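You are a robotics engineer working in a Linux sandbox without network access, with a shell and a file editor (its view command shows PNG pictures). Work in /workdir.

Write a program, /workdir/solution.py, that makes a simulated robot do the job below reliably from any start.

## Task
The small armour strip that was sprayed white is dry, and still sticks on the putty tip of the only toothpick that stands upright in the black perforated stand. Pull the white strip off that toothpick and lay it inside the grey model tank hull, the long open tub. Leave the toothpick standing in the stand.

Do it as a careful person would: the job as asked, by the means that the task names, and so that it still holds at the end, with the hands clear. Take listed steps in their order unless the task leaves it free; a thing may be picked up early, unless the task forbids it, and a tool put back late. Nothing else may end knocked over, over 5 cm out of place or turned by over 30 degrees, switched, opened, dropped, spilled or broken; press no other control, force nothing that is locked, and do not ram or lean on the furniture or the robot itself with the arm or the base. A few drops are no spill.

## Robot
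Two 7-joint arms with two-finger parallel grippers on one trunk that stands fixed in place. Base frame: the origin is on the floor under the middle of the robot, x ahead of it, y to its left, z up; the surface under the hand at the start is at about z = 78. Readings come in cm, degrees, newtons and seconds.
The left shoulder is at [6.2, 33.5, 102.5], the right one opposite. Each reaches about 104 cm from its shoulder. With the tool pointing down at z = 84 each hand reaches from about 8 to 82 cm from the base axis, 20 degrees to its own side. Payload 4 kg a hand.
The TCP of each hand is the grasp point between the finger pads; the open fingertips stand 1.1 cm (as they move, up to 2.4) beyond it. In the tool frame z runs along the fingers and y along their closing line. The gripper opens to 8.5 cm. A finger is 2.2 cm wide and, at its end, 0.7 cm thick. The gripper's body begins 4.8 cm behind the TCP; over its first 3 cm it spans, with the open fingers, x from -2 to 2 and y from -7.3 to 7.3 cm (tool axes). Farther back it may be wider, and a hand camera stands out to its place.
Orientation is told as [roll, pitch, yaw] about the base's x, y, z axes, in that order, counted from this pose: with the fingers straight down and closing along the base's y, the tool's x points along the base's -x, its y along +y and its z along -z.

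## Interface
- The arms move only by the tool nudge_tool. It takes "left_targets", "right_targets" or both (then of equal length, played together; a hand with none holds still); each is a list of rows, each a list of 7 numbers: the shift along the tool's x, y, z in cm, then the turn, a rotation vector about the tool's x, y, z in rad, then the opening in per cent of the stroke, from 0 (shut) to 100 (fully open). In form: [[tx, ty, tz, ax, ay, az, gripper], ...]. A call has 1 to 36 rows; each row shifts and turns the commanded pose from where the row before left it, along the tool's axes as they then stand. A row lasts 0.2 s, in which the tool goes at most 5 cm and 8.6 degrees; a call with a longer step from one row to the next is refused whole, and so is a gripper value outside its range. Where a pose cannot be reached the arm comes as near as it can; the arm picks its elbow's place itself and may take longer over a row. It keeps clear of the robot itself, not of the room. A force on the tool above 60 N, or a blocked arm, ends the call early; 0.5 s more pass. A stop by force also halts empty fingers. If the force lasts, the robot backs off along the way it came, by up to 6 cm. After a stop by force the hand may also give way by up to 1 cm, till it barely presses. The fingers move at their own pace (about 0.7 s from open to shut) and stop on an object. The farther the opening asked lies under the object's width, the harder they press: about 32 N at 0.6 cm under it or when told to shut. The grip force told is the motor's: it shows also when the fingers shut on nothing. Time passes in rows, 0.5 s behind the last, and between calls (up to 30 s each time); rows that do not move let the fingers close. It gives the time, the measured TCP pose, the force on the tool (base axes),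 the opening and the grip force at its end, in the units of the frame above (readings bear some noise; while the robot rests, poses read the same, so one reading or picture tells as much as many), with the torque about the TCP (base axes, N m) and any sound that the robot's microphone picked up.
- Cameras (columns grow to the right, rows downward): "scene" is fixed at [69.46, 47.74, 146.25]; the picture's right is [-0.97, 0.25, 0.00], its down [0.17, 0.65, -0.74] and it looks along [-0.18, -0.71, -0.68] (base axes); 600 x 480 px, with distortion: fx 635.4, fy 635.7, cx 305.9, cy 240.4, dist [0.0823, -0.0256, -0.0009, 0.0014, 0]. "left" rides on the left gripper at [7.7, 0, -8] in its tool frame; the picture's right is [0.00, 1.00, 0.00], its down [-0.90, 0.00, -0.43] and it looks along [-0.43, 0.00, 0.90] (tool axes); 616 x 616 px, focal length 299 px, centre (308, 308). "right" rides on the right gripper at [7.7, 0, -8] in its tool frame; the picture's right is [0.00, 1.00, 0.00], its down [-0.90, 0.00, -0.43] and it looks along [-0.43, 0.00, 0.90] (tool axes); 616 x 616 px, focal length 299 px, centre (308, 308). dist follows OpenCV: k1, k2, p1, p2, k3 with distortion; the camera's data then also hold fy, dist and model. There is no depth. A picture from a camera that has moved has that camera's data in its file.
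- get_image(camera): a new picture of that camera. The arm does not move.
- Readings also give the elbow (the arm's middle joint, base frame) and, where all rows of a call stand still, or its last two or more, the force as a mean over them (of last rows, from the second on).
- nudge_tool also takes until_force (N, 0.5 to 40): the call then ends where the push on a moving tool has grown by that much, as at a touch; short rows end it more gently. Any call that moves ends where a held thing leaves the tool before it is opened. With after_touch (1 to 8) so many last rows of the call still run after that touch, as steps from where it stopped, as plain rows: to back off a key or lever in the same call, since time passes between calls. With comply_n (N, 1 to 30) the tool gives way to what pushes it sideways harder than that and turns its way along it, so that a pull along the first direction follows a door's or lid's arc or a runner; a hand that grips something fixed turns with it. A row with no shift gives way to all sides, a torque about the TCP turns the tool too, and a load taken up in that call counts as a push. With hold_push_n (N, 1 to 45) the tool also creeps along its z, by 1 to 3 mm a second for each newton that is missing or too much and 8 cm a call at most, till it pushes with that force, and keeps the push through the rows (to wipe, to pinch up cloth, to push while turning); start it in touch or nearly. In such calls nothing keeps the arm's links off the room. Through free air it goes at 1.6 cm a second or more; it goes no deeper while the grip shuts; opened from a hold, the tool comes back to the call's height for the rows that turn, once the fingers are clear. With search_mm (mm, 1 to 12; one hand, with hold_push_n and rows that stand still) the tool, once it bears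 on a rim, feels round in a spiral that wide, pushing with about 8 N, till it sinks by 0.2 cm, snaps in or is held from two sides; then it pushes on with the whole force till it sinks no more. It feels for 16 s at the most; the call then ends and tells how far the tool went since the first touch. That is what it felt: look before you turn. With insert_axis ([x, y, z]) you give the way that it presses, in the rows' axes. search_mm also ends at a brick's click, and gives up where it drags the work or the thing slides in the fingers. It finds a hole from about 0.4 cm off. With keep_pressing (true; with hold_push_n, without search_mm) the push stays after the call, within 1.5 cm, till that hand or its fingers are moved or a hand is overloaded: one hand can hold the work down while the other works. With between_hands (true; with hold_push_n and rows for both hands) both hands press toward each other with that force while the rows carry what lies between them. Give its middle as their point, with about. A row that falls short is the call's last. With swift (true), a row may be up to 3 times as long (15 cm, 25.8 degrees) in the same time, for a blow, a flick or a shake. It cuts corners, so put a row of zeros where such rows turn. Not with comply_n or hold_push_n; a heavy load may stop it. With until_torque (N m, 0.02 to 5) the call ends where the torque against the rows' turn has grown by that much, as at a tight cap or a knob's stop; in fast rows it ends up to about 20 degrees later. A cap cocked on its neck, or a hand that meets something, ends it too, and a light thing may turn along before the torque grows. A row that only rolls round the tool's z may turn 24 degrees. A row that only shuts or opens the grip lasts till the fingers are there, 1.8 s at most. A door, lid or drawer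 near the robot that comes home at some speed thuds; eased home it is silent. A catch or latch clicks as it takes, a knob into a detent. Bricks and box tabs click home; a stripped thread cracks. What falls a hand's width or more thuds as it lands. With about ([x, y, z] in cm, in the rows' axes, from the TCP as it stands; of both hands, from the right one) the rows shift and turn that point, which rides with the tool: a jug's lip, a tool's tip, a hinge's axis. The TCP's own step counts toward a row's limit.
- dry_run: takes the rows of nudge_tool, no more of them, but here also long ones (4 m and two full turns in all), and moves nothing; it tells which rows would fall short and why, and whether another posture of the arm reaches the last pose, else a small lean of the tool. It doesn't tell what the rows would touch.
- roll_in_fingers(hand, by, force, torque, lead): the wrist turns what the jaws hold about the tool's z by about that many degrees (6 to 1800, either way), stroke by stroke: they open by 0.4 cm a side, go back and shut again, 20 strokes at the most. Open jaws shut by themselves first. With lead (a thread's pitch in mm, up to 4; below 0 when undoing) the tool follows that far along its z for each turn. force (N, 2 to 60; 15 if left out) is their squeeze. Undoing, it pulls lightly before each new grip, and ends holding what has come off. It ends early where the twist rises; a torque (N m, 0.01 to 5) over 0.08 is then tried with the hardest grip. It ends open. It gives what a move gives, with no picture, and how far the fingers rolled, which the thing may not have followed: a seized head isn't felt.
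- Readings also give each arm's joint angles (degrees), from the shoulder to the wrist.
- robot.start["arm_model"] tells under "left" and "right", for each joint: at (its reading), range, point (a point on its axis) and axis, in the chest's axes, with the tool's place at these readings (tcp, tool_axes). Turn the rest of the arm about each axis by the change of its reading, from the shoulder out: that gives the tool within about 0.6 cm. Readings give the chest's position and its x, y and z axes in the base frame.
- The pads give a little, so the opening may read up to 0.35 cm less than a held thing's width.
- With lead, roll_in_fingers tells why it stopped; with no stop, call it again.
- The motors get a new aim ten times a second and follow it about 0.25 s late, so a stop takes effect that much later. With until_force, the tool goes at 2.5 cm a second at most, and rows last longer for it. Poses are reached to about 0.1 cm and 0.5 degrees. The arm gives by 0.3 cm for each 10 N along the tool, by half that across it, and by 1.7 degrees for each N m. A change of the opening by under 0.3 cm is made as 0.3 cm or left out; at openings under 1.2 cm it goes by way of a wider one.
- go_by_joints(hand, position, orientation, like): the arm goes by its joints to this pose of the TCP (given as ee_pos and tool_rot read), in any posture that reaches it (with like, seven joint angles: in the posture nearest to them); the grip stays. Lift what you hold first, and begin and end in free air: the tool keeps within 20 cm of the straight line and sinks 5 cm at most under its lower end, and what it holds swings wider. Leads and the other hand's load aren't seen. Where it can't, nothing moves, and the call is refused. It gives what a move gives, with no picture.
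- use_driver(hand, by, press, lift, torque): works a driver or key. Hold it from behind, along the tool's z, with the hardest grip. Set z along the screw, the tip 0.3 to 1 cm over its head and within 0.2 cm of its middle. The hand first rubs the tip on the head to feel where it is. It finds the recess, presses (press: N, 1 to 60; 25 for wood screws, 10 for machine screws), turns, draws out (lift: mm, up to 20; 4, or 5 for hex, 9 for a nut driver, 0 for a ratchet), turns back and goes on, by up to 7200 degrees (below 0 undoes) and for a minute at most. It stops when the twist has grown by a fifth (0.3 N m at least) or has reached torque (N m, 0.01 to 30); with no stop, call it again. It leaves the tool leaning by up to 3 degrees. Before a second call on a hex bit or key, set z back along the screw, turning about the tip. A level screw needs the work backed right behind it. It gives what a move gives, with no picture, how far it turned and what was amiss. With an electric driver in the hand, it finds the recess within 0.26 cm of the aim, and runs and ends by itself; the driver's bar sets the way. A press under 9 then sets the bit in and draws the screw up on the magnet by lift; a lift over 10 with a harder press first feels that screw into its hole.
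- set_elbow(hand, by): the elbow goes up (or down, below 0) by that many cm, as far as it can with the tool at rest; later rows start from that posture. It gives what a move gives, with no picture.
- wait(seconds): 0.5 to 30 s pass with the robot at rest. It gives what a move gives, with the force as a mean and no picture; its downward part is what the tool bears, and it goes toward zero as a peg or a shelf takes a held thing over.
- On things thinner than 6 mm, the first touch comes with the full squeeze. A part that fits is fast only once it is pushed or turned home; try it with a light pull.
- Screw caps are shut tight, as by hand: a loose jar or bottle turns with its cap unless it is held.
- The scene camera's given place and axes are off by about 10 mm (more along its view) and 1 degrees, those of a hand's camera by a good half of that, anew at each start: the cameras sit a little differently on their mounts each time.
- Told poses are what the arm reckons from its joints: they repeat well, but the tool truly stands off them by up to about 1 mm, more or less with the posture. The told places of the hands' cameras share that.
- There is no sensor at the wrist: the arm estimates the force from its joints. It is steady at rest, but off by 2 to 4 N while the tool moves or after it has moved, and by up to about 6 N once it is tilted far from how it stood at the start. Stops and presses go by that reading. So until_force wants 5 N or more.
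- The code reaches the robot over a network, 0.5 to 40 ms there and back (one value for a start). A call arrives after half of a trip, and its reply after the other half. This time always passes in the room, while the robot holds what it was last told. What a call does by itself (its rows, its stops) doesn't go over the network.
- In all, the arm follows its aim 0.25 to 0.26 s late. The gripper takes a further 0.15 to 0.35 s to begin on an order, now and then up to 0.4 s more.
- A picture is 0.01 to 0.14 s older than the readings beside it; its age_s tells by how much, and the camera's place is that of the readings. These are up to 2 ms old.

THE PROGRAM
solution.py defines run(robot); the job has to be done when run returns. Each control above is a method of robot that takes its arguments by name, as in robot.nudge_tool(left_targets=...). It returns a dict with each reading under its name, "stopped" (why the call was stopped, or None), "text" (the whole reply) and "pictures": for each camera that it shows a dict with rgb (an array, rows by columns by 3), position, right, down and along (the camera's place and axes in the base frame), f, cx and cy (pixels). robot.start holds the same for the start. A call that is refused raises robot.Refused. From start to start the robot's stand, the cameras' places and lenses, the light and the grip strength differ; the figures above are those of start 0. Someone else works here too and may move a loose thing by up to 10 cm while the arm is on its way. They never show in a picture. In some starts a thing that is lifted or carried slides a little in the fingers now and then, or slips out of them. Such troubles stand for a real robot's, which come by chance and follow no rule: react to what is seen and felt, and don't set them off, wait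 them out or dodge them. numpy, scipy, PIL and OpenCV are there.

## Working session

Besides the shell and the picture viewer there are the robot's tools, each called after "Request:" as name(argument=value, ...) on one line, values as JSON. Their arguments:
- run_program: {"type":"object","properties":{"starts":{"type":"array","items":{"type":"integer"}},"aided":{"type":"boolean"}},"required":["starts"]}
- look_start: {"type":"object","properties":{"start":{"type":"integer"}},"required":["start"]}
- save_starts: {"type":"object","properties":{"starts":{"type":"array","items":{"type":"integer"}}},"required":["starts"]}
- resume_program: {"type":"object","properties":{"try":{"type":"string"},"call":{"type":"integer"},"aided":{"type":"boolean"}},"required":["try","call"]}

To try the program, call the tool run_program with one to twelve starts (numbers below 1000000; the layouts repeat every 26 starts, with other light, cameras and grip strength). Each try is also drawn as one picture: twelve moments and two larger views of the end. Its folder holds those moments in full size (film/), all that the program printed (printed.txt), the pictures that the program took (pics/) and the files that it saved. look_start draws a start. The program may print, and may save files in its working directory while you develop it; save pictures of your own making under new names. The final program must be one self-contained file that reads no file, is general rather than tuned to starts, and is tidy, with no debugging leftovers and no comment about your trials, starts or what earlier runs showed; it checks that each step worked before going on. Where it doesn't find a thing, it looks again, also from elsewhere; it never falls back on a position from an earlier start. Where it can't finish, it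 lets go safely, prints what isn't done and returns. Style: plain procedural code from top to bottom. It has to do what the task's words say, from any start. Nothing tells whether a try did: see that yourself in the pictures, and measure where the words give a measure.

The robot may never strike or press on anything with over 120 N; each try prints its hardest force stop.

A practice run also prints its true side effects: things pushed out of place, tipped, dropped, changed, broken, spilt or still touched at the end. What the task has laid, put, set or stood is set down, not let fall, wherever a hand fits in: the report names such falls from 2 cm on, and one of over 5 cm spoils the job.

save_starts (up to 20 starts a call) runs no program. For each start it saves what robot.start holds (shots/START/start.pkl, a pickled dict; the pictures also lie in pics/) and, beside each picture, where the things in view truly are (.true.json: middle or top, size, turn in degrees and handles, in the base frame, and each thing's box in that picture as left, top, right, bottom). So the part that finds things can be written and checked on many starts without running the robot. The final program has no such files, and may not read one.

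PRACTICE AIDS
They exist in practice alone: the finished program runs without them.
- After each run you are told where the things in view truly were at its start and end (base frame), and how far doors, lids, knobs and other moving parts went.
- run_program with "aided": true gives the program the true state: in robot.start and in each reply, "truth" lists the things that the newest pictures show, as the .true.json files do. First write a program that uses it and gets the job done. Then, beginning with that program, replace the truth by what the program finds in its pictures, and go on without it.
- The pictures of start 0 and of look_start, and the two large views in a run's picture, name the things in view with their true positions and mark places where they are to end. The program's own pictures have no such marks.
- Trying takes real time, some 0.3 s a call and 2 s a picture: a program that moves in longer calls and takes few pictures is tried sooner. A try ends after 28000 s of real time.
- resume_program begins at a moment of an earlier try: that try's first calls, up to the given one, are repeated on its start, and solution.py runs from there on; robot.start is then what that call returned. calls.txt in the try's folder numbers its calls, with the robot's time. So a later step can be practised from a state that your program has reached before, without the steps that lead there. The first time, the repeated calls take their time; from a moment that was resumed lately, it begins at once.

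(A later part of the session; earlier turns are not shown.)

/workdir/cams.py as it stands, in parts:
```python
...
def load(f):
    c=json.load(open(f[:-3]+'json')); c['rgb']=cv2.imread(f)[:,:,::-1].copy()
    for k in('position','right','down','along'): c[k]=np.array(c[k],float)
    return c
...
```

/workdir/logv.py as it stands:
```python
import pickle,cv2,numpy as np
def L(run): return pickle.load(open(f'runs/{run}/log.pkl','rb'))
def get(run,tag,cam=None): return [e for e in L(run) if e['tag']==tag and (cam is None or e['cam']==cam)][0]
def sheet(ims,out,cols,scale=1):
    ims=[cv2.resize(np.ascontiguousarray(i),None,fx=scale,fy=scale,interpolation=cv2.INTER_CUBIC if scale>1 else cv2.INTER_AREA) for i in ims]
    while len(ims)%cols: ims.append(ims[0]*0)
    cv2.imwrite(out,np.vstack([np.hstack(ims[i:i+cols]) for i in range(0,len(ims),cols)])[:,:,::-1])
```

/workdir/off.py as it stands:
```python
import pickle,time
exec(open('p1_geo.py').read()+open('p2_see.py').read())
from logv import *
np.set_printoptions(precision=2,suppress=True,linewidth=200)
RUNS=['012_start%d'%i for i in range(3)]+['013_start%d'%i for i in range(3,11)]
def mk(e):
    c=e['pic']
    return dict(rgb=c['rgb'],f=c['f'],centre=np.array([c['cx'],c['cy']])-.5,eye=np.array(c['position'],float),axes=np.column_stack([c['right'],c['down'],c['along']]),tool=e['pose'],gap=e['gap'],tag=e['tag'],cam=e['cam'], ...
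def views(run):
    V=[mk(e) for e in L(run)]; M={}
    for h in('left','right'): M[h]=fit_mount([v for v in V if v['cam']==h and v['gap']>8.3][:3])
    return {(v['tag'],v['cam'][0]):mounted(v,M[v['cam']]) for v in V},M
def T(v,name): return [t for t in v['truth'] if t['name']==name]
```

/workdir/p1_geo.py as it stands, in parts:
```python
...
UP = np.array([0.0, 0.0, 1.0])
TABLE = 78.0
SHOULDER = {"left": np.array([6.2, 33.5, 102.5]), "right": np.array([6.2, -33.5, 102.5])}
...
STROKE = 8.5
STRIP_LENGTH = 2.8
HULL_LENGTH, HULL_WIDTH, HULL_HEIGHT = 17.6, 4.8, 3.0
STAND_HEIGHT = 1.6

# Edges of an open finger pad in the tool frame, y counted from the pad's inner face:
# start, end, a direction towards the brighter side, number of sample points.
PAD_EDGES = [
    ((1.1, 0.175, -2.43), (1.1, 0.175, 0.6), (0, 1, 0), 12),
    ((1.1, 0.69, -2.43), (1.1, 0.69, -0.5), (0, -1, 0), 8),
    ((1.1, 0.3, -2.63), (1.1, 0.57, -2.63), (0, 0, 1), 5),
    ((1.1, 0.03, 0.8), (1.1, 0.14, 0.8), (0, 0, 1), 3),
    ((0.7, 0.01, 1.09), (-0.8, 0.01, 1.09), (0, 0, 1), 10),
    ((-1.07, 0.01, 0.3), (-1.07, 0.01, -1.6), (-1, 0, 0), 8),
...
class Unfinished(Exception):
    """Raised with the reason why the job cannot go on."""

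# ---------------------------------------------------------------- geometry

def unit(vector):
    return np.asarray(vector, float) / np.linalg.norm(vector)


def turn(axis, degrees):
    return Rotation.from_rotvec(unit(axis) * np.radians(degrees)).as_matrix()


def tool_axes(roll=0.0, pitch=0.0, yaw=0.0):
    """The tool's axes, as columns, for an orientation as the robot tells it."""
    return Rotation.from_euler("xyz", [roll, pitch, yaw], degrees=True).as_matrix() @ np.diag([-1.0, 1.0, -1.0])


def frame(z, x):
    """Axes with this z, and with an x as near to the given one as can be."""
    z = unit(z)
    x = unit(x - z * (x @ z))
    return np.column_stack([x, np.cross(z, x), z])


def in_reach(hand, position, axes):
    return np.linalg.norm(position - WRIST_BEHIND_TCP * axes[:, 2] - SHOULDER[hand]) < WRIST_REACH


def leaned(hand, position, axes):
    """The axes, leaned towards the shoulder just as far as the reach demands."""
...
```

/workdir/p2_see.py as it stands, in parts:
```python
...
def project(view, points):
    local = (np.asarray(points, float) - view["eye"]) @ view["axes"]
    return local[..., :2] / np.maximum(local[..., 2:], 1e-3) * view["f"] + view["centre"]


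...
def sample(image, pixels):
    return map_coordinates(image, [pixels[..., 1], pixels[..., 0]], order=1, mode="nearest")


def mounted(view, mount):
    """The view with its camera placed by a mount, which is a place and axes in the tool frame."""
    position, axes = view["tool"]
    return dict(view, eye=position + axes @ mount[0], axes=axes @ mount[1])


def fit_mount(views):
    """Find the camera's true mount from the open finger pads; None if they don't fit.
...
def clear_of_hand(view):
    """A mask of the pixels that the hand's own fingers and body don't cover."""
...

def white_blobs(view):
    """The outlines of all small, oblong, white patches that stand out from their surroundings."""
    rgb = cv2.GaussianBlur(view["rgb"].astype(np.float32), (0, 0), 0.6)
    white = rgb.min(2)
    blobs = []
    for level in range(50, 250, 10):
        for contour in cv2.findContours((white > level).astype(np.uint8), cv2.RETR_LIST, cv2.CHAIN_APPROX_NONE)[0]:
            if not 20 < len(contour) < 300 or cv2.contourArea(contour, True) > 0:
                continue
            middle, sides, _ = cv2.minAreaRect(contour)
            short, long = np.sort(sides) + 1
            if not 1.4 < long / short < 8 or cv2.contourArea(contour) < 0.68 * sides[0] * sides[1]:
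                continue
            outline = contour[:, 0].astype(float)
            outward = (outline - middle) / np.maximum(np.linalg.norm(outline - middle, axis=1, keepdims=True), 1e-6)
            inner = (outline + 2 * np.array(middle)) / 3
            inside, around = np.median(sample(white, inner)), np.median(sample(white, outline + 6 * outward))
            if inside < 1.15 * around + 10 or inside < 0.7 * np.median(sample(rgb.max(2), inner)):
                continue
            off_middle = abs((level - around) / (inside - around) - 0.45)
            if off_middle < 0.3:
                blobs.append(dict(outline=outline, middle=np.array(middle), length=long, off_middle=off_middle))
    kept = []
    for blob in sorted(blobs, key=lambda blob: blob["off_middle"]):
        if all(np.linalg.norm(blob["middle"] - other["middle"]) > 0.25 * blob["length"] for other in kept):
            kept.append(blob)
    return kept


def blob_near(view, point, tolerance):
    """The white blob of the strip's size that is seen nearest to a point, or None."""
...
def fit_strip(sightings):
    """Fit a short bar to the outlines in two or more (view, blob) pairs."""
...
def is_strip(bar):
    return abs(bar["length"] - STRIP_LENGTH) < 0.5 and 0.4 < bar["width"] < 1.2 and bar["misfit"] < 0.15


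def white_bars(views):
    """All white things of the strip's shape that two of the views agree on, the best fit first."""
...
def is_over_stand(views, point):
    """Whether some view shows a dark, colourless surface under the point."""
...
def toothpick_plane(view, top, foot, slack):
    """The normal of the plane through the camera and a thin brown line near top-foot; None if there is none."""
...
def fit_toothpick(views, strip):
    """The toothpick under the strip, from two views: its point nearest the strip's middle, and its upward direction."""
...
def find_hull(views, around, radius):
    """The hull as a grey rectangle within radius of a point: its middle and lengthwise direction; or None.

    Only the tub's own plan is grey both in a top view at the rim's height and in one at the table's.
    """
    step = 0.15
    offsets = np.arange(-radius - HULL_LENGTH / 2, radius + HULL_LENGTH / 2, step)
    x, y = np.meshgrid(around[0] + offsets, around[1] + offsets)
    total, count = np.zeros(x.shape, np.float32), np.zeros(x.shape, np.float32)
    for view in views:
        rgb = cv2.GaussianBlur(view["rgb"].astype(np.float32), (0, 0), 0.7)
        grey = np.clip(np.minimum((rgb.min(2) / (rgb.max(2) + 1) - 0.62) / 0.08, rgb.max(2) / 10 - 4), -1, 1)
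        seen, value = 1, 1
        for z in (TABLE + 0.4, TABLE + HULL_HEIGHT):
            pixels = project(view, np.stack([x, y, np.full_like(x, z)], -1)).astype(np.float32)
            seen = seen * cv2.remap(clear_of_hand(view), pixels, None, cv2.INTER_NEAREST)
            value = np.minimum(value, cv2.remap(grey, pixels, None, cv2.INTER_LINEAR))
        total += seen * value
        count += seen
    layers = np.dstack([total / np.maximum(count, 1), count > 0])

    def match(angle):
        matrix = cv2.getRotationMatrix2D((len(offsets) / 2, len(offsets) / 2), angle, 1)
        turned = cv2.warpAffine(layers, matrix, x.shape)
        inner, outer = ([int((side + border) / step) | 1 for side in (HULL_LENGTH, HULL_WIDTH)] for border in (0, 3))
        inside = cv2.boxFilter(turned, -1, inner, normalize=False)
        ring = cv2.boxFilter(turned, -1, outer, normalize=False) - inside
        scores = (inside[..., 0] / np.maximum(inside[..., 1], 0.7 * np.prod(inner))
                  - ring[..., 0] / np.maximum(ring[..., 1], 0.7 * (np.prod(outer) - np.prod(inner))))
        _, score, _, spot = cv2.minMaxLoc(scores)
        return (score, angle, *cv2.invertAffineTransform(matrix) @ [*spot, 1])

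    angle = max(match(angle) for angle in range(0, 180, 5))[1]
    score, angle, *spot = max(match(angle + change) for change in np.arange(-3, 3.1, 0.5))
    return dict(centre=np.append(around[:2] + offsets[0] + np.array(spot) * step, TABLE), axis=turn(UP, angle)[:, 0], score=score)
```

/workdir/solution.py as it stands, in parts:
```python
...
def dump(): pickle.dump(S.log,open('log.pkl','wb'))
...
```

View /workdir/m1.png

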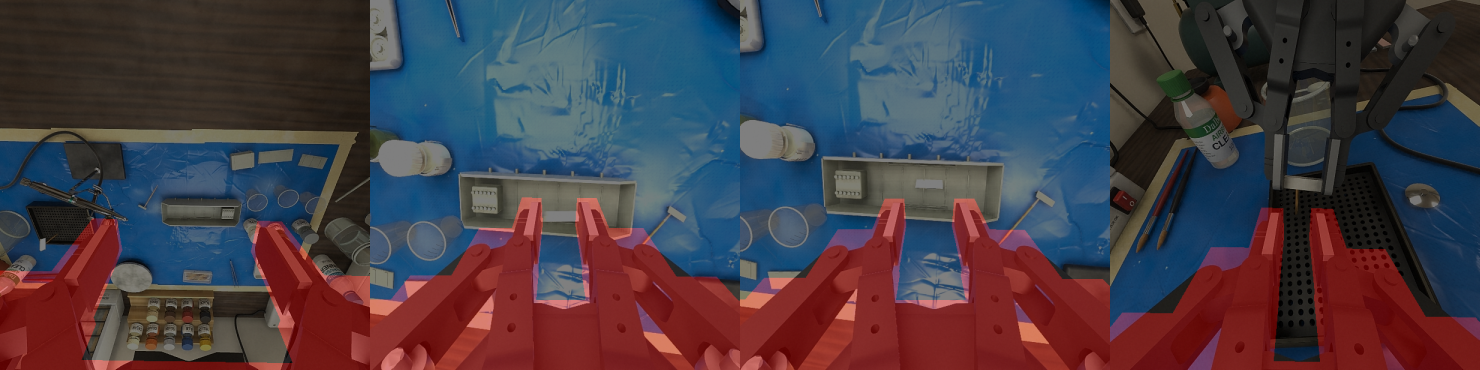

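```bash
cd /workdir && cat > t1.py <<'E'
import off
from off import *
A=pickle.load(open('views.pkl','rb'))
for Lh,W in((17.6,4.8),(17,4.4),(16.4,4.4),(16.4,4.1),(16,3.8)):
  off.HULL_LENGTH,off.HULL_WIDTH=Lh,W; E=[]
  for run,V in A.items():
    H=T(V['lookout','l'],'model tank hull')[0]; hc=np.array(H['centre']); o=[]
    for vs in ([('start','l'),('lookout','l')],[('over','r')],[('end','r')]):
        h=find_hull([V[k] for k in vs],hc+[2,2,0],8); o+=[*(h['centre']-hc)[:2],h['score']]
    for vs,ar in (([('lane','r')],hc+[18,-20,0]),([('lookout','l')],hc+[0,-28,0]),([('lookout','l')],hc+[25,0,0]),([('lookout','l')],hc+[-25,10,0]),([('lookout','l')],hc+[5,25,0])):
        o.append(find_hull([V[k] for k in vs],ar,10)['score'])
    E.append(o)
  E=np.array(E); print(Lh,W,'\n',E.mean(0),'\n',E.min(0),'\n',E.max(0))
E
python3 t1.py
```

```text
17.6 4.8 
 [ 3.41  3.    1.59  0.24 -0.82  1.44  0.25 -0.85  1.46  1.37  1.14  1.32  1.    1.1 ] 
 [-0.4  -0.4   1.48  0.2  -0.85  1.3   0.2  -1.    1.29  1.14  0.9   1.2   0.91  1.02] 
 [20.49 17.52  1.68  0.35 -0.7   1.58  0.35 -0.7   1.58  1.61  1.38  1.44  1.32  1.34]
17 4.4 
 [6.51 6.19 1.41 1.24 4.8  1.34 0.77 1.22 1.31 1.38 1.15 1.3  1.01 1.11] 
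 [-0.7  -0.4   1.28  0.5  -0.55  1.18  0.5  -0.7   1.15  1.13  0.92  1.23  0.93  0.99] 
 [19.74 17.42  1.67  3.3  19.01  1.47  3.15 18.92  1.43  1.59  1.37  1.41  1.33  1.34]
16.4 4.4 
 [4.64 4.7  1.33 1.24 4.94 1.37 0.77 1.47 1.34 1.29 1.18 1.32 0.99 1.11] 
 [-0.7  -0.16  1.22  0.5  -0.25  1.21  0.5  -0.4   1.17  1.06  0.9   1.23  0.94  1.01] 
 [19.16 17.43  1.65  3.21 18.72  1.5   3.21 18.62  1.46  1.51  1.44  1.42  1.29  1.35]
16.4 4.1 
 [11.99 12.51  1.33  2.15 11.8   1.38  1.81  8.3   1.29  1.36  1.17  1.29  1.01  1.11] 
 [-1.    0.2   1.13  0.65 -0.25  1.14  0.48 -0.4   1.07  1.11  0.92  1.22  0.95  0.92] 
 [19.42 17.39  1.65  3.21 18.68  1.52  3.49 18.59  1.47  1.54  1.37  1.39  1.34  1.31]
16 3.8 
 [11.22 16.32  1.35  2.84 16.76  1.44  2.34 11.68  1.32  1.32  1.16  1.28  0.98  1.1 ] 
 [-14.1   13.09   1.1    0.85   0.1    1.1    0.7   -0.05   1.02   1.06   0.94   1.2    0.95   0.94] 
 [19.31 17.33  1.64  3.41 18.5   1.63  3.42 18.4   1.53  1.48  1.41  1.35  1.29  1.26]
```

```bash
cd /workdir && cat > t1.py <<'E'
from off import *
A=pickle.load(open('views.pkl','rb')); ims=[]
for run in ('012_start0','013_start7','013_start9'):
  V=A[run]
  for k in (('lookout','l'),('lane','r'),('over','r')):
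    view=V[k]; o=np.arange(-36,36,.15); x,y=np.meshgrid(70+o,5+o)
    rgb = cv2.GaussianBlur(view["rgb"].astype(np.float32), (0, 0), 0.7)
    grey = np.clip(np.minimum((rgb.min(2) / (rgb.max(2) + 1) - 0.62) / 0.08, rgb.max(2) / 10 - 4), -1, 1)
    seen, value = 1, 1
    for z in (TABLE + 0.4, TABLE + HULL_HEIGHT):
        pixels = project(view, np.stack([x, y, np.full_like(x, z)], -1)).astype(np.float32)
        seen = seen * cv2.remap(clear_of_hand(view), pixels, None, cv2.INTER_NEAREST)
        value = np.minimum(value, cv2.remap(grey, pixels, None, cv2.INTER_LINEAR))
    im=np.dstack([(value*seen*127+128).astype(np.uint8)]*3); hc=T(V['lookout','l'],'model tank hull')[0]['centre']
    a=((np.array(hc[:2])-[34,-31])/.15); cv2.rectangle(im,tuple((a-[18,58.7]).astype(int)),tuple((a+[18,58.7]).astype(int)),(255,0,0),1); ims.append(im)
sheet(ims,'m1.png',3)
E
python3 t1.py
```

```text
(no output)
```

View /workdir/m1.png

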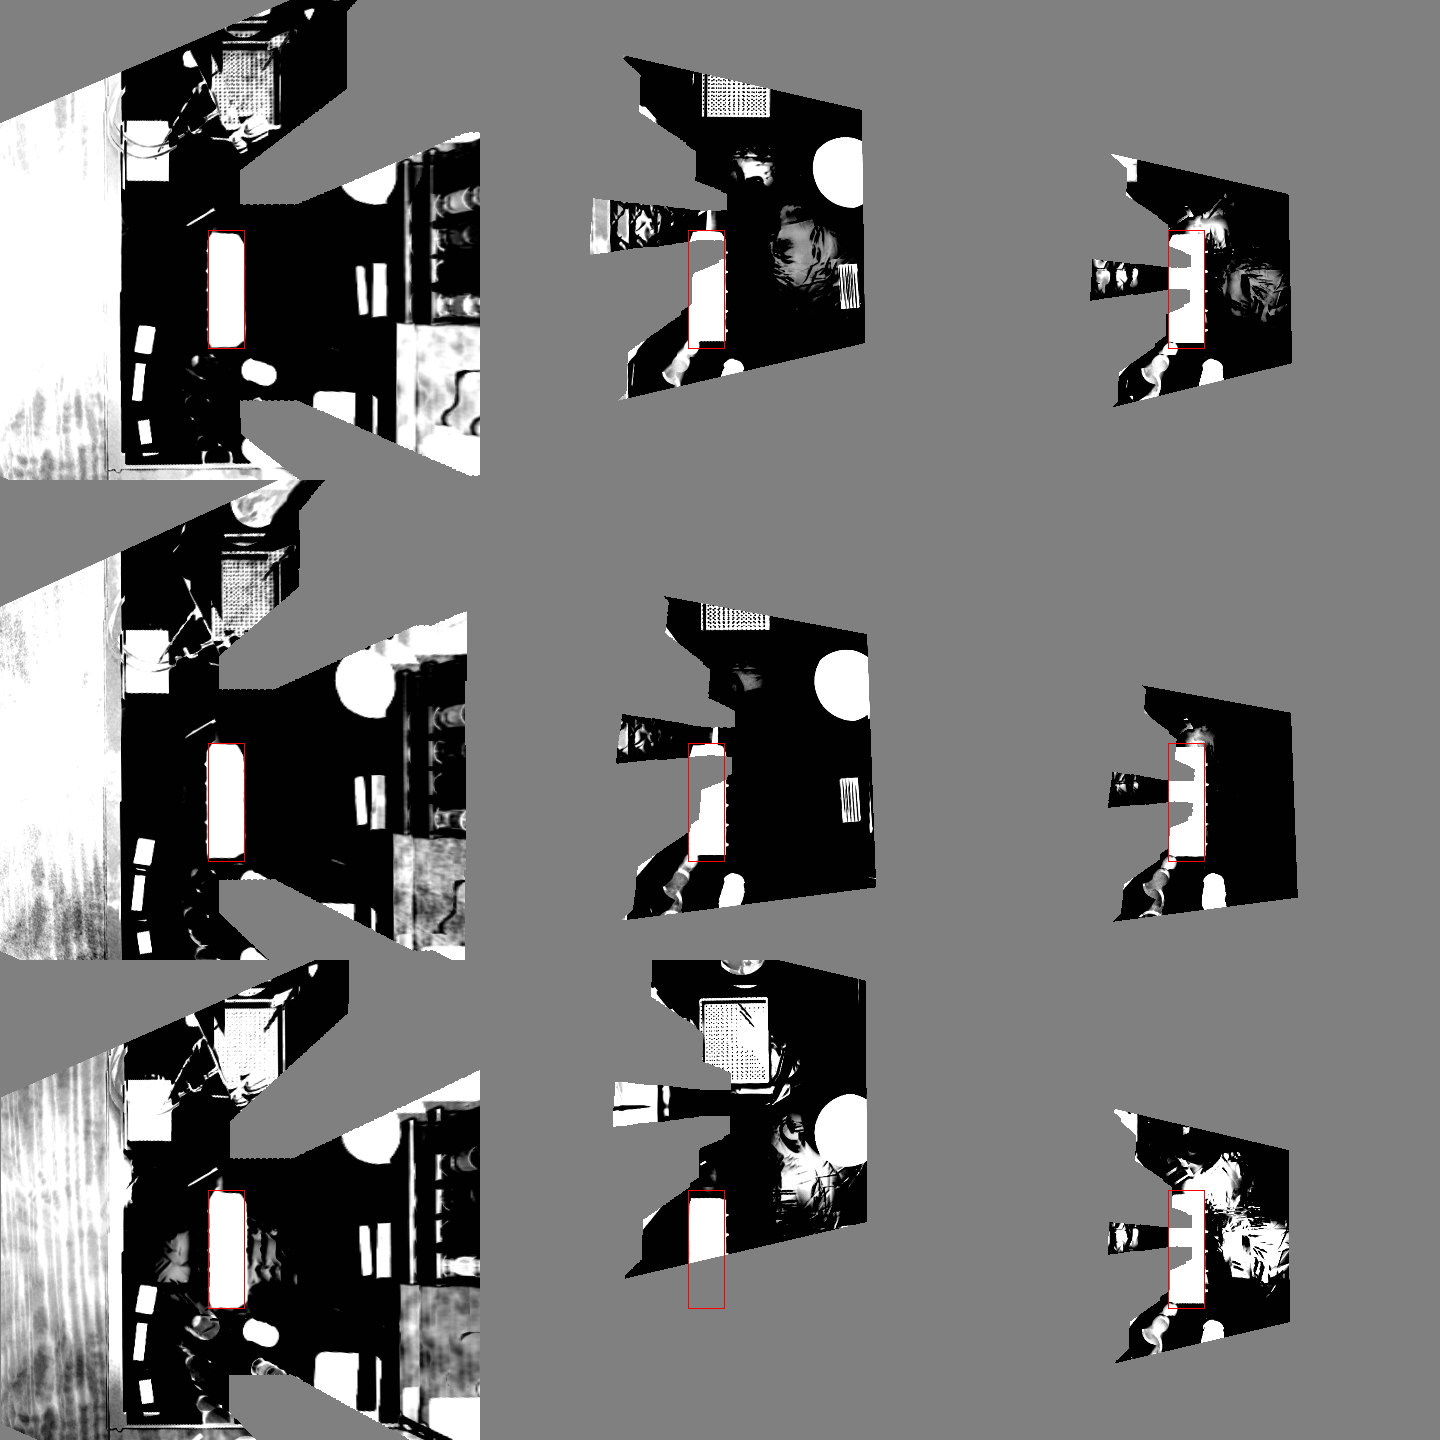

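```bash
cd /workdir && python3 - <<'E'
s=open('p2_see.py').read()
i=s.index('    def match(angle):'); j=s.index('    angle = max(match(angle)')
s=s[:i]+'''    def match(angle):
        matrix = cv2.getRotationMatrix2D((len(offsets) / 2, len(offsets) / 2), angle, 1)
        turned = cv2.warpAffine(layers, matrix, x.shape)

        def greyness(length, width, along=0.0, across=0.0):
            size = int(length / step) | 1, int(width / step) | 1
            mean = cv2.boxFilter(turned, -1, size, borderType=cv2.BORDER_CONSTANT)
            return np.roll(mean[..., 0] / np.maximum(mean[..., 1], 0.6), (round(across / step), round(along / step)), (0, 1))

        sides = [greyness(HULL_LENGTH, 1.2, across=sign * (HULL_WIDTH / 2 + 0.6)) for sign in (-1, 1)]
        ends = [greyness(1.2, HULL_WIDTH, along=sign * (HULL_LENGTH / 2 + 0.6)) for sign in (-1, 1)]
        scores = greyness(HULL_LENGTH, HULL_WIDTH) - 0.4 * np.maximum(*sides) - 0.2 * sum(sides) - 0.1 * sum(ends)
        _, score, _, spot = cv2.minMaxLoc(scores, near)
        return (score, angle, *cv2.invertAffineTransform(matrix) @ [*spot, 1])

'''+s[j:]
s=s.replace("    layers = np.dstack([total / np.maximum(count, 1), count > 0])\n","    layers = np.dstack([total / np.maximum(count, 1), count > 0])\n    near = (np.hypot(x - around[0], y - around[1]) < radius).astype(np.uint8)\n")
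s=s.replace("offsets = np.arange(-radius - HULL_LENGTH / 2, radius + HULL_LENGTH / 2, step)","offsets = np.arange(-radius - HULL_LENGTH / 2 - 2, radius + HULL_LENGTH / 2 + 2, step)")
open('p2_see.py','w').write(s)
E
sed -i 's/HULL_LENGTH, HULL_WIDTH, HULL_HEIGHT = 17.6, 4.8, 3.0/HULL_LENGTH, HULL_WIDTH, HULL_HEIGHT = 17.2, 5.4, 3.0/' p1_geo.py
cat > t1.py <<'E'
import off
from off import *
A=pickle.load(open('views.pkl','rb'))
for Lh,W in((17.2,5.4),):
  off.HULL_LENGTH,off.HULL_WIDTH=Lh,W; E=[]
  for run,V in A.items():
    H=T(V['lookout','l'],'model tank hull')[0]; hc=np.array(H['centre']); o=[]
    for vs in ([('start','l'),('lookout','l')],[('over','r')],[('end','r')],[('down','r')]):
        h=find_hull([V[k] for k in vs],hc+[2,2,0],12); o+=[*(h['centre']-hc)[:2],h['score']]
    for vs,ar in (([('lane','r')],hc+[18,-20,0]),([('lookout','l')],hc+[0,-28,0]),([('lookout','l')],hc+[25,0,0]),([('lookout','l')],hc+[-25,10,0]),([('lookout','l')],hc+[5,25,0]),([('over','r')],hc+[18,0,0])):
        o.append(find_hull([V[k] for k in vs],ar,13)['score'])
    E.append(o)
  E=np.array(E); print(Lh,W,'\n',E)
E
python3 t1.py
```

```text
17.2 5.4 
 [[-0.2  -0.05  1.66 -0.2  -0.5   1.36 -0.05 -0.5   1.54 -0.05 -0.35  1.13  0.77  0.5   0.54  0.4   0.73  0.46]
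 [-0.1   0.01  1.63 -0.05 -0.5   1.39  0.1  -0.65  1.61 -0.05 -0.05  1.27  0.71  0.69  0.54  0.39  0.55  0.29]
 [-0.05 -0.2   1.38 -0.05 -0.5   1.35  0.1  -0.5   1.52  0.1  -0.2   1.14  0.77  0.66  0.57  0.42  0.52  0.64]
 [-0.2  -0.05  1.66 -0.05  0.1   1.42  0.1  -0.5   1.57 -0.05 -0.05  1.22  0.72  0.53  0.55  0.4   0.82  0.29]
 [ 0.25 -0.35  1.63 -0.05  0.1   1.46  0.1  -0.65  1.56 -0.05 -0.35  1.31  0.7   0.72  1.09  0.36  0.49  0.52]
 [-0.07 -0.18  1.66 -0.05 -0.5   1.38 -0.05 -0.05  1.56 -0.05  0.25  1.23  0.75  0.56  0.53  0.32  0.76  0.29]
 [-0.05  0.1   1.45 -0.05 -0.35  1.34 -0.05  0.1   1.46 -0.05 -0.05  1.1   0.76  0.69  0.59  0.44  0.95  0.62]
 [-0.35 -0.35  1.64 -0.05 -0.5   1.37  0.1  -0.5   1.56  0.1  -0.35  1.28  0.73  0.53  0.52  0.42  0.52  0.29]
 [ 0.02 -0.13  1.57  0.1  -0.5   1.34  0.1  -0.2   1.52  0.1  -0.2   1.11  0.76  0.55  0.48  0.38  1.05  0.42]
 [ 0.22  0.13  1.55 -0.05 -0.5   1.28  0.1  -0.35  1.39  0.1  -0.8   1.16  0.73  0.62  0.59  0.44  0.9   0.7 ]
 [-0.05 -0.05  1.61 -0.05 -0.5   1.33  0.1  -0.5   1.55  0.1  -0.8   1.27  0.69  0.58  0.55  0.41  0.78  0.64]]
```

```bash
cd /workdir && python3 - <<'E'
s=open('p2_see.py').read()
s=s.replace('''    return dict(centre=np.append(around[:2] + offsets[0] + np.array(spot) * step, TABLE), axis=turn(UP, angle)[:, 0], score=score)
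''','''    if score < 1.15:
        return None
    return dict(centre=np.append(around[:2] + offsets[0] + np.array(spot) * step, TABLE), axis=turn(UP, angle)[:, 0])
''')
s=s.replace('''def white_blobs(view):
    """The outlines of all small, oblong, white patches that stand out from their surroundings."""
    rgb = cv2.GaussianBlur(view["rgb"].astype(np.float32), (0, 0), 0.6)
    white = rgb.min(2)
''','''def white_blobs(view):
    """The outlines of all small, oblong, white patches that stand out from their surroundings."""
    rgb = cv2.GaussianBlur(view["rgb"].astype(np.float32), (0, 0), 0.6)
    white, brightest = rgb.min(2), rgb.max(2)
''').replace("np.median(sample(rgb.max(2), inner))","np.median(sample(brightest, inner))")
open('p2_see.py','w').write(s)
E
cat > p3_do.py <<'E'


# ---------------------------------------------------------------- moving and looking

def pose(rig, hand):
    return np.array(rig["now"][hand + "_ee_pos"], float), tool_axes(*rig["now"][hand + "_tool_rot"])


def gap(rig, hand):
    return rig["now"][hand + "_finger_gap"]


def send(rig, hand, steps, **options):
    """Play rows of shift and turn at the hand's present opening; the reason for a stop, or None."""
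    rows = [[*map(float, step), 100 * rig["opening"][hand] / STROKE] for step in steps]
    for first in range(0, len(rows), 36):
        rig["now"] = rig["robot"].nudge_tool(**{hand + "_targets": rows[first:first + 36]}, **options)
        if rig["now"]["stopped"]:
            break
    return rig["now"]["stopped"]


def move(rig, hand, target, axes=None, step=3.0, touch=None):
    """Go straight to a pose, or with touch only till that force is felt; whether something was touched."""
    position, present = pose(rig, hand)
    rotation = Rotation.from_matrix(present.T @ (present if axes is None else axes)).as_rotvec()
    shift = present.T @ (target - position)
    count = int(max(np.linalg.norm(shift) / step, np.degrees(np.linalg.norm(rotation)) / 7)) + 1
    steps = [[*Rotation.from_rotvec(-rotation * k / count).apply(shift / count), *rotation / count] for k in range(count)]
    stopped = send(rig, hand, steps + [np.zeros(6)], **({"until_force": touch} if touch else {}))
    if stopped and "left the tool" in stopped:
        raise Slipped()
    if stopped and not touch:
        raise Unfinished(f"the {hand} arm was stopped: {stopped}")
    if not stopped and np.linalg.norm(pose(rig, hand)[0] - target) > 1.0:
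        raise Unfinished(f"the {hand} hand can't reach {np.round(target, 1)}")
    return bool(stopped)


def set_opening(rig, hand, width):
    rig["opening"][hand] = width
    send(rig, hand, [np.zeros(6)] * 4)


def as_view(rig, hand, picture):
    return dict(rgb=picture["rgb"], f=picture["f"], centre=np.array([picture["cx"], picture["cy"]]) - 0.5,
                eye=np.array(picture["position"], float),
                axes=np.column_stack([picture["right"], picture["down"], picture["along"]]),
                tool=pose(rig, hand), gap=gap(rig, hand))


def look(rig, hand):
    view = as_view(rig, hand, rig["robot"].get_image(camera=hand)["pictures"][hand])
    return mounted(view, rig["mount"][hand]) if hand in rig["mount"] else view


def go_to_lookout(rig, hand, x, y):
    position = np.array([x, y, LOOKOUT_HEIGHT])
    move(rig, hand, position, leaned(hand, position, tool_axes()))


# ---------------------------------------------------------------- the steps of the job

def calibrate(rig, hand):
    """Find the hand camera's true mount; the views taken for it."""
    views = [as_view(rig, hand, rig["robot"].start["pictures"][hand])]
    if gap(rig, hand) < STROKE - 0.2:
        set_opening(rig, hand, STROKE)
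        views = []
    for spot in LOOKOUTS[hand]:
        go_to_lookout(rig, hand, *spot)
        views.append(look(rig, hand))
        mount = fit_mount(views) if len(views) >= 3 else None
        if mount:
            rig["mount"][hand] = mount
            return [mounted(view, mount) for view in views]
    raise Unfinished(f"the {hand} camera doesn't show the finger pads clearly")


def search_hull(rig, views=()):
    """Find the hull with the left camera, from one lookout after another."""
    middle = np.array([62.0, 5.0])
    hull = find_hull(views, middle, 40) if views else None
    for spot in LOOKOUTS["left"]:
        if hull:
            break
        go_to_lookout(rig, "left", *spot)
        hull = find_hull([look(rig, "left")], middle, 40)
    if not hull:
        raise Unfinished("the tank hull wasn't found")
    return hull


def strip_on_stand(views):
    for bar in white_bars(views):
        if bar["centre"][2] > TABLE + STAND_HEIGHT + 2 and is_over_stand(views, bar["centre"]):
            return bar
    return None


def search_strip(rig, views=()):
    """Find the strip over the stand with the right camera, from one lookout after another."""
    views = list(views)
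    strip = strip_on_stand(views)
    for spot in LOOKOUTS["right"]:
        if strip:
            break
        go_to_lookout(rig, "right", *spot)
        views = views[-2:] + [look(rig, "right")]
        strip = strip_on_stand(views)
    if not strip:
        raise Unfinished("no white strip was found over the stand")
    return strip


def leftward(strip, up):
    """The direction across the strip, square to up, that points to the left arm's side."""
    side = unit(np.cross(up, strip["axis"]))
    return side * np.sign(side[1])


def grasp_pose(strip, toothpick):
    """The right hand's pose that takes the strip by its ends, slanted so that the left hand has room under it."""
    up = unit(toothpick["up"] - strip["axis"] * (strip["axis"] @ toothpick["up"]))
    slant = np.radians(35)
    axes = frame(leftward(strip, up) * np.sin(slant) - up * np.cos(slant), up)
    return strip["centre"] - GRIP_DEPTH * axes[:, 2], axes


def grip_strip(rig, strip):
    """Measure the strip and its toothpick from close by and grip the strip.

    Gives the strip and the toothpick, or None, with the hand raised, if they aren't as expected.
    """
    views = []
    for swing in (35, -35):
        side = turn(UP, swing) @ leftward(strip, UP)
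        position = strip["centre"] + 5 * UP + 4 * side
        if not views:
            above = np.append(position[:2], CROSSING_HEIGHT)
            move(rig, "right", above, leaned("right", above, frame(-UP, side)))
        move(rig, "right", position, leaned("right", position, frame(-UP, side)))
        views.append(look(rig, "right"))
    sightings = [(view, blob_near(view, strip["centre"], 1.5)) for view in views]
    if any(blob is None for _, blob in sightings):
        return None
    close = fit_strip(sightings)
    toothpick = fit_toothpick(views, close)
    if not is_strip(close) or not toothpick:
        return None

    position, axes = grasp_pose(dict(close, axis=strip["axis"]), toothpick)
    move(rig, "right", position - 4 * axes[:, 2] + 2 * UP, axes)
    rig["opening"]["right"] = STRIP_LENGTH + 1.6
    move(rig, "right", position - 3 * axes[:, 2], axes)
    view = look(rig, "right")
    blob = blob_near(view, close["centre"], 0.5)
    if blob is None:
        return None
    strip = fit_strip(sightings + [(view, blob)])
    if not is_strip(strip):
        return None

    position, axes = grasp_pose(strip, toothpick)
    move(rig, "right", position, axes, step=1.0)
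    set_opening(rig, "right", SQUEEZED)
    if not holds_strip(rig):
        set_opening(rig, "right", STRIP_LENGTH + 1.6)
        move(rig, "right", position - 4 * axes[:, 2], step=1.0)
        return None
    return strip, toothpick


def holds_strip(rig):
    return SQUEEZED + 0.1 < gap(rig, "right") < STRIP_LENGTH + 0.4


def point_on(toothpick, z):
    return toothpick["top"] + toothpick["up"] * (z - toothpick["top"][2]) / toothpick["up"][2]


def pinch_pose(strip, toothpick):
    """The left hand's pose that pinches the toothpick between the stand and the strip."""
    up, slant = toothpick["up"], np.radians(28)
    spot = toothpick["top"] - 2.7 * up
    for swing in range(0, 46):
        axes = frame(-turn(up, swing) @ leftward(strip, up) * np.cos(slant) - up * np.sin(slant), up)
        position = spot - PINCH_DEPTH * axes[:, 2]
        if in_reach("left", position, axes):
            return position, axes
    raise Unfinished("the toothpick is out of the left hand's reach")


def left_hand_route(position, axes):
    """Poses that lead the left hand from its lookout, high over the bench, down to just before the pinch."""
    return [(np.array([52.0, 8.0, LOOKOUT_HEIGHT]), tool_axes(yaw=80)),
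            (np.array([position[0] - 12, position[1] + 22, LOOKOUT_HEIGHT - 2]), axes),
            (position - 14 * axes[:, 2] + 10 * UP, axes),
            (position - 7 * axes[:, 2], axes)]


def see_toothpick(rig, toothpick, slack):
    view = look(rig, "left")
    foot = point_on(toothpick, TABLE + STAND_HEIGHT + 0.2)
    return view, toothpick_plane(view, toothpick["top"] - 1.2 * toothpick["up"], foot, slack)


def pinch_toothpick(rig, toothpick, position, axes):
    """Line the left fingers up with the toothpick by sight and pinch it."""
    for distance in (4.0, 5.5, 7.0):
        move(rig, "left", position - distance * axes[:, 2], axes, step=1.0)
        view, normal = see_toothpick(rig, toothpick, 0.9)
        if normal is None:
            continue
        spot = position + PINCH_DEPTH * axes[:, 2]
        aim = position + axes[:, 1] * (normal @ (view["eye"] - spot)) / (normal @ axes[:, 1])
        move(rig, "left", aim - 3 * axes[:, 2], axes, step=1.0)
        if not move(rig, "left", aim, axes, step=0.5, touch=10):
            set_opening(rig, "left", 0.0)
            if 0.08 < gap(rig, "left") < 0.5:
                return
            set_opening(rig, "left", PINCH_OPEN)
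    raise Unfinished("the left hand couldn't get hold of the toothpick")


def pull_off(rig, strip, toothpick):
    """Hold the toothpick with the left hand, pull the strip off with the right, and take the left hand away."""
    position, axes = pinch_pose(strip, toothpick)
    route = left_hand_route(position, axes)
    rig["opening"]["left"] = PINCH_OPEN
    for waypoint in route:
        move(rig, "left", *waypoint)
    pinch_toothpick(rig, toothpick, position, axes)

    gripped = pose(rig, "right")[0]
    try:
        move(rig, "right", gripped + 0.7 * toothpick["up"], step=0.15)
        move(rig, "right", gripped + 3.0 * toothpick["up"], step=1.0)
    except Slipped:
        pass

    set_opening(rig, "left", PINCH_OPEN)
    for distance in (7.0, 5.0):
        move(rig, "left", pose(rig, "left")[0] + axes[:, 2] * ((position - pose(rig, "left")[0]) @ axes[:, 2] - distance), step=1.0)
        standing = see_toothpick(rig, toothpick, 1.5)[1] is not None
        if standing:
            break
    for waypoint in reversed(route):
        move(rig, "left", *waypoint)
    rig["opening"]["left"] = STROKE
    return standing


def laying_pose(hull):
    """The right hand's pose with its fingertips just over the hull's floor, closing along the hull."""
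    along = hull["axis"] * np.sign(hull["axis"] @ (hull["centre"] - SHOULDER["right"]))
    across = np.cross(along, UP)
    if across[0] < 0:
        across = -across
    spot = hull["centre"] - 1.5 * along + 1.6 * UP
    leans = sorted(itertools.product(range(-30, 31, 2), repeat=2), key=lambda lean: lean[0] ** 2 + 3 * lean[1] ** 2)
    for sideways, lengthwise in leans:
        axes = turn(along, sideways) @ turn(across, lengthwise) @ frame(-UP, across)
        position = spot - 1.4 * axes[:, 2]
        if in_reach("right", position + HOVER * UP, axes):
            return position, axes
    raise Unfinished("the hull is out of the right hand's reach")


def carry(rig, hull):
    """Raise the strip, turn the hand for laying it, and bring it up to the hull."""
    position, axes = laying_pose(hull)
    start = np.append(pose(rig, "right")[0][:2], CARRY_HEIGHT)
    move(rig, "right", start)
    move(rig, "right", start, leaned("right", start, axes))
    approach = np.array([start[0], position[1] - 8, CARRY_HEIGHT])
    move(rig, "right", approach, leaned("right", approach, axes))


def lay_in_hull(rig, hull):
    """Check the hull's place from just over it, set the strip down on its floor and let go."""
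    for _ in range(4):
        position, axes = laying_pose(hull)
        move(rig, "right", position + HOVER * UP, axes)
        seen = find_hull([look(rig, "right")], hull["centre"], 13)
        if not seen:
            raise Unfinished("the hull isn't where it was")
        shifted = np.linalg.norm(seen["centre"] - hull["centre"]) > 1.5
        hull = seen
        if shifted:
            continue
        position, axes = laying_pose(hull)
        move(rig, "right", position + (HOVER - 1) * UP, axes)
        touched = move(rig, "right", position - 1.0 * UP, axes, step=0.4, touch=6)
        reached = pose(rig, "right")[0]
        if touched and reached[2] < position[2] + 1.0:
            move(rig, "right", reached + 0.15 * UP)
            if not holds_strip(rig):
                raise Slipped()
            set_opening(rig, "right", STRIP_LENGTH + 1.0)
            move(rig, "right", position - HOVER * axes[:, 2], step=1.0)
            return position + GRIP_DEPTH * axes[:, 2]
    raise Unfinished("the strip couldn't be lowered to the hull's floor")


def run(robot):
    rig = dict(robot=robot, now=robot.start, mount={}, opening={"left": STROKE, "right": STROKE})
    try:
        hull = search_hull(rig, calibrate(rig, "left"))
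        rig["now"], now = robot.start, rig["now"]
        views = calibrate(rig, "right")
        for _ in range(4):
            gripped = grip_strip(rig, search_strip(rig, views))
            if gripped:
                break
            views = []
            position, axes = pose(rig, "right")
            above = np.append(position[:2], CROSSING_HEIGHT)
            move(rig, "right", above, leaned("right", above, axes))
            rig["opening"]["right"] = STROKE
        else:
            raise Unfinished("the strip couldn't be gripped")
        if not pull_off(rig, *gripped):
            print("The toothpick isn't seen standing.")
        hull = search_hull(rig)
        go_to_lookout(rig, "left", *LEFT_REST)
        if not holds_strip(rig):
            raise Slipped()
        carry(rig, hull)
        spot = lay_in_hull(rig, hull)
        print("seen", blob_near(look(rig, "right"), spot, 1.5) is not None)
    except Slipped:
        print("slipped", rig["now"]["t"], pose(rig, "right")[0])
        robot.wait(seconds=2)
    except Unfinished as reason:
        print("Not done:", reason)
E
python3 - <<'E'
s=open('/workdir/p1_geo.py').read()
s=s.replace('''STAND_HEIGHT = 1.6
''','''STAND_HEIGHT = 1.6

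LOOKOUT_HEIGHT, CROSSING_HEIGHT, CARRY_HEIGHT = 106.0, 102.0, 92.0
LOOKOUTS = {"left": [(53, 16), (50, 24), (54, 8), (44, 14), (54, 32)],
            "right": [(56, -26), (60, -14), (64, -24), (60, -36), (50, -16)]}
LEFT_REST = (36, 36)
HOVER = 5.5
GRIP_DEPTH, PINCH_DEPTH = 1.85, 1.7
SQUEEZED, PINCH_OPEN = STRIP_LENGTH - 0.33, 2.0
''').replace('''

# ---------------------------------------------------------------- geometry''','''

class Slipped(Exception):
    """Raised when the strip has left the fingers."""


# ---------------------------------------------------------------- geometry''')
open('/workdir/p1_geo.py','w').write(s)
s=open('/workdir/p3_do.py').read()
s=s.replace('''        rig["now"], now = robot.start, rig["now"]\n''','')
open('/workdir/p3_do.py','w').write(s)
E
cat > dev.py <<'E'


import pickle
_log=[]; _look=look; _run=run
def look(rig,hand):
    v=_look(rig,hand); import sys
    _log.append(dict(v,hand=hand,t=rig['now']['t'],by=sys._getframe(1).f_code.co_name,mount=rig['mount'].get(hand))); return v
_set=set_opening
def set_opening(rig,hand,w):
    _set(rig,hand,w)
    if w<2.7 and w!=PINCH_OPEN: print(hand[0],'gap',gap(rig,hand),'pop' if 'pop' in rig['now']['text'] else '',end='; ')
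def run(robot):
    try: _run(robot)
    finally: pickle.dump(_log,open('log.pkl','wb'))
E
cat p1_geo.py p2_see.py p3_do.py dev.py > solution.py && python3 -c "import solution"
```

```text
(no output)
```

Request:
run_program(starts=[0,1,2])

```text
start 0: the program ran to its end; ended at 78 s after 50 calls; force stops 0; side effects: none; picture: runs/014_start0/film.png
truly, at the start (base frame, cm): toothpick with putty middle [74.5, -21.9, 81.3], turned -10.0 degrees; airbrush needle stop middle [54.5, -10.5, 93.9], turned to 0.0 degrees (shut 0.0, open 270.0); airbrush trigger middle [60.5, -4.7, 92.0], turned to -0.0 degrees (shut 0.0, open 22.0); airbrush middle [59.1, -5.5, 90.8], turned -134.0 degrees; braided air hose middle [57.3, -33.0, 79.9]; model stowage box middle [56.0, 20.0, 79.0], turned -80.0 degrees; airbrush cup lid middle [63.0, -22.5, 78.5], turned -90.0 degrees; airbrush holder middle [57.7, -8.6, 85.2], turned -90.0 degrees; toothpick with putty middle [64.9, 1.1, 78.3], turned 59.0 degrees; long side armour plate middle [55.3, 26.9, 78.2], turned -84.0 degrees; painted armour strip middle [73.4, -21.6, 84.3], turned -10.0 degrees; model tank hull middle [68.0, 12.4, 79.6], turned -90.0 degrees; mixing cup middle [64.0, 23.5, 80.0], turned -90.0 degrees; small bent armour plate middle [67.4, -0.9, 78.5], turned 59.0 degrees; spray-out pot middle [73.0, -33.0, 82.3], turned -90.0 degrees; perforated parts stand middle [72.0, -19.4, 79.2], turned -90.0 degrees
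truly, at the end (base frame, cm): toothpick with putty middle [74.5, -21.9, 81.3], turned -11.0 degrees; painted armour strip middle [67.9, 10.5, 78.5], turned -90.0 degrees; model tank hull middle [68.0, 12.4, 79.6], turned -90.0 degrees; toothpick with putty middle [64.9, 1.1, 78.3], turned 59.0 degrees; small bent armour plate middle [67.4, -0.9, 78.5], turned 59.0 degrees; mixing cup middle [64.0, 23.5, 80.0], turned -90.0 degrees; paint jar cap middle [72.0, 24.5, 82.6], turned -98.0 degrees; model stowage box middle [56.0, 20.0, 79.0], turned -80.0 degrees; airbrush middle [59.1, -5.5, 90.8], turned -134.0 degrees; airbrush trigger middle [60.5, -4.7, 92.0], turned to -0.0 degrees (shut 0.0, open 22.0); paint jar middle [72.0, 24.5, 80.5], turned -98.0 degrees; mixing cup middle [63.0, 29.5, 80.0], turned -90.0 degrees; paint jar cap middle [73.2, 30.3, 82.6], turned -86.0 degrees; long side armour plate middle [55.3, 26.9, 78.2], turned -84.0 degrees; paint jar middle [73.2, 30.3, 80.5], turned -86.0 degrees; airbrush holder middle [57.7, -8.6, 85.2], turned -90.0 degrees
truly, parts that move: airbrush needle stop turns from 0 (shut) to 270 (open) degrees: 0 at the start, 0 to 0 on the way, 0 at the end; airbrush trigger turns from 0 (shut) to 22 (open) degrees: -0 at the start, -0 to -0 on the way, -0 at the end; turntable platter turns from 0 (shut) to 360 (open) degrees: 0 at the start, 0 to 0 on the way, 0 at the end; extractor switch turns from -12 (shut) to 12 (open) degrees: -12 at the start, -12 to -12 on the way, -12 at the end
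r gap 2.77 ; l gap 0.18 ; seen True

start 1: the program ran to its end; ended at 79 s after 50 calls; force stops 0; side effects: none; picture: runs/014_start1/film.png
truly, at the start (base frame, cm): toothpick with putty middle [74.5, -16.9, 81.3], turned -10.0 degrees; airbrush trigger middle [60.5, 0.4, 92.0], turned to -0.0 degrees (shut 0.0, open 22.0); airbrush middle [59.1, -0.5, 90.8], turned -134.0 degrees; airbrush needle stop middle [54.5, -5.5, 93.9], turned to 0.0 degrees (shut 0.0, open 270.0); model stowage box middle [56.0, 25.0, 79.0], turned -80.0 degrees; mixing cup middle [64.0, 28.5, 80.0], turned -90.0 degrees; long side armour plate middle [55.3, 31.9, 78.2], turned -84.0 degrees; model tank hull middle [68.0, 17.4, 79.6], turned -90.0 degrees; toothpick with putty middle [64.9, 6.1, 78.3], turned 59.0 degrees; mixing cup middle [63.0, 34.5, 80.0], turned -90.0 degrees; paint jar cap middle [72.0, 29.5, 82.6], turned -98.0 degrees; small bent armour plate middle [67.4, 4.1, 78.5], turned 59.0 degrees; paint jar middle [72.0, 29.5, 80.5], turned -98.0 degrees; airbrush holder middle [57.7, -3.5, 85.2], turned -90.0 degrees; short side armour plate middle [56.3, 39.7, 78.2], turned -98.0 degrees; paint jar cap middle [73.2, 35.3, 82.6], turned -86.0 degrees
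truly, at the end (base frame, cm): toothpick with putty middle [74.5, -16.8, 81.3], turned -13.0 degrees; painted armour strip middle [67.4, 15.3, 78.5], turned -70.0 degrees; model tank hull middle [68.1, 17.4, 79.6], turned -90.0 degrees; toothpick with putty middle [64.9, 6.1, 78.3], turned 59.0 degrees; small bent armour plate middle [67.4, 4.1, 78.5], turned 59.0 degrees; mixing cup middle [64.0, 28.5, 80.0], turned -90.0 degrees; airbrush middle [59.1, -0.5, 90.8], turned -134.0 degrees; model stowage box middle [56.0, 25.0, 79.0], turned -80.0 degrees; airbrush trigger middle [60.5, 0.4, 92.0], turned to -0.0 degrees (shut 0.0, open 22.0); paint jar cap middle [72.0, 29.5, 82.6], turned -98.0 degrees; paint jar middle [72.0, 29.5, 80.5], turned -98.0 degrees; mixing cup middle [63.0, 34.5, 80.0], turned -90.0 degrees; long side armour plate middle [55.3, 31.9, 78.2], turned -84.0 degrees; paint jar cap middle [73.2, 35.3, 82.6], turned -86.0 degrees; airbrush holder middle [57.7, -3.5, 85.2], turned -90.0 degrees; paint jar middle [73.2, 35.3, 80.5], turned -86.0 degrees
truly, parts that move: airbrush trigger turns from 0 (shut) to 22 (open) degrees: -0 at the start, -0 to -0 on the way, -0 at the end; airbrush needle stop turns from 0 (shut) to 270 (open) degrees: 0 at the start, 0 to 0 on the way, 0 at the end; turntable platter turns from 0 (shut) to 360 (open) degrees: 0 at the start, 0 to 0 on the way, 0 at the end; extractor switch turns from -12 (shut) to 12 (open) degrees: -12 at the start, -12 to -12 on the way, -12 at the end
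r gap 2.75 ; l gap 0.2 ; seen True

start 2: the program ran to its end; ended at 78 s after 50 calls; force stops 0; side effects: none; picture: runs/014_start2/film.png
truly, at the start (base frame, cm): toothpick with putty middle [69.5, -16.9, 81.3], turned -10.0 degrees; airbrush trigger middle [55.5, 0.4, 92.0], turned to -0.0 degrees (shut 0.0, open 22.0); airbrush middle [54.1, -0.5, 90.8], turned -134.0 degrees; airbrush needle stop middle [49.5, -5.5, 93.9], turned to 0.0 degrees (shut 0.0, open 270.0); braided air hose middle [52.3, -28.0, 79.9]; model stowage box middle [51.0, 25.0, 79.0], turned -80.0 degrees; airbrush cup lid middle [58.0, -17.5, 78.5], turned -90.0 degrees; toothpick with putty middle [59.9, 6.1, 78.3], turned 59.0 degrees; airbrush holder middle [52.7, -3.6, 85.2], turned -90.0 degrees; spray-out pot middle [68.0, -28.0, 82.3], turned -90.0 degrees; model tank hull middle [63.0, 17.4, 79.6], turned -90.0 degrees; small bent armour plate middle [62.4, 4.1, 78.5], turned 59.0 degrees; painted armour strip middle [68.4, -16.6, 84.3], turned -10.0 degrees; mixing cup middle [59.0, 28.5, 80.0], turned -90.0 degrees; long side armour plate middle [50.3, 31.9, 78.2], turned -84.0 degrees; pressure knob middle [59.5, -58.0, 91.6], turned to 150.0 degrees (shut 0.0, open 300.0)
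truly, at the end (base frame, cm): toothpick with putty middle [69.5, -16.9, 81.3], turned -11.0 degrees; painted armour strip middle [62.8, 15.4, 78.5], turned -89.0 degrees; model tank hull middle [63.0, 17.4, 79.6], turned -90.0 degrees; toothpick with putty middle [59.9, 6.1, 78.3], turned 59.0 degrees; small bent armour plate middle [62.4, 4.1, 78.5], turned 59.0 degrees; mixing cup middle [59.0, 28.5, 80.0], turned -90.0 degrees; paint jar cap middle [67.0, 29.5, 82.6], turned -98.0 degrees; model stowage box middle [51.0, 25.0, 79.0], turned -80.0 degrees; airbrush middle [54.1, -0.5, 90.8], turned -134.0 degrees; airbrush trigger middle [55.5, 0.4, 92.0], turned to -0.0 degrees (shut 0.0, open 22.0); paint jar middle [67.0, 29.5, 80.5], turned -98.0 degrees; mixing cup middle [58.0, 34.5, 80.0], turned -90.0 degrees; paint jar cap middle [68.2, 35.3, 82.6], turned -86.0 degrees; long side armour plate middle [50.3, 31.9, 78.2], turned -84.0 degrees; paint jar middle [68.2, 35.3, 80.5], turned -86.0 degrees; airbrush holder middle [52.7, -3.6, 85.2], turned -90.0 degrees
truly, parts that move: airbrush trigger turns from 0 (shut) to 22 (open) degrees: -0 at the start, -0 to -0 on the way, -0 at the end; airbrush needle stop turns from 0 (shut) to 270 (open) degrees: 0 at the start, 0 to 0 on the way, 0 at the end; pressure knob turns from 0 (shut) to 300 (open) degrees: 150 at the start, 150 to 150 on the way, 150 at the end; turntable platter turns from 0 (shut) to 360 (open) degrees: 0 at the start, 0 to 0 on the way, 0 at the end; extractor switch turns from -12 (shut) to 12 (open) degrees: -12 at the start, -12 to -12 on the way, -12 at the end
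r gap 2.76 ; l gap 0.21 ; seen True
```

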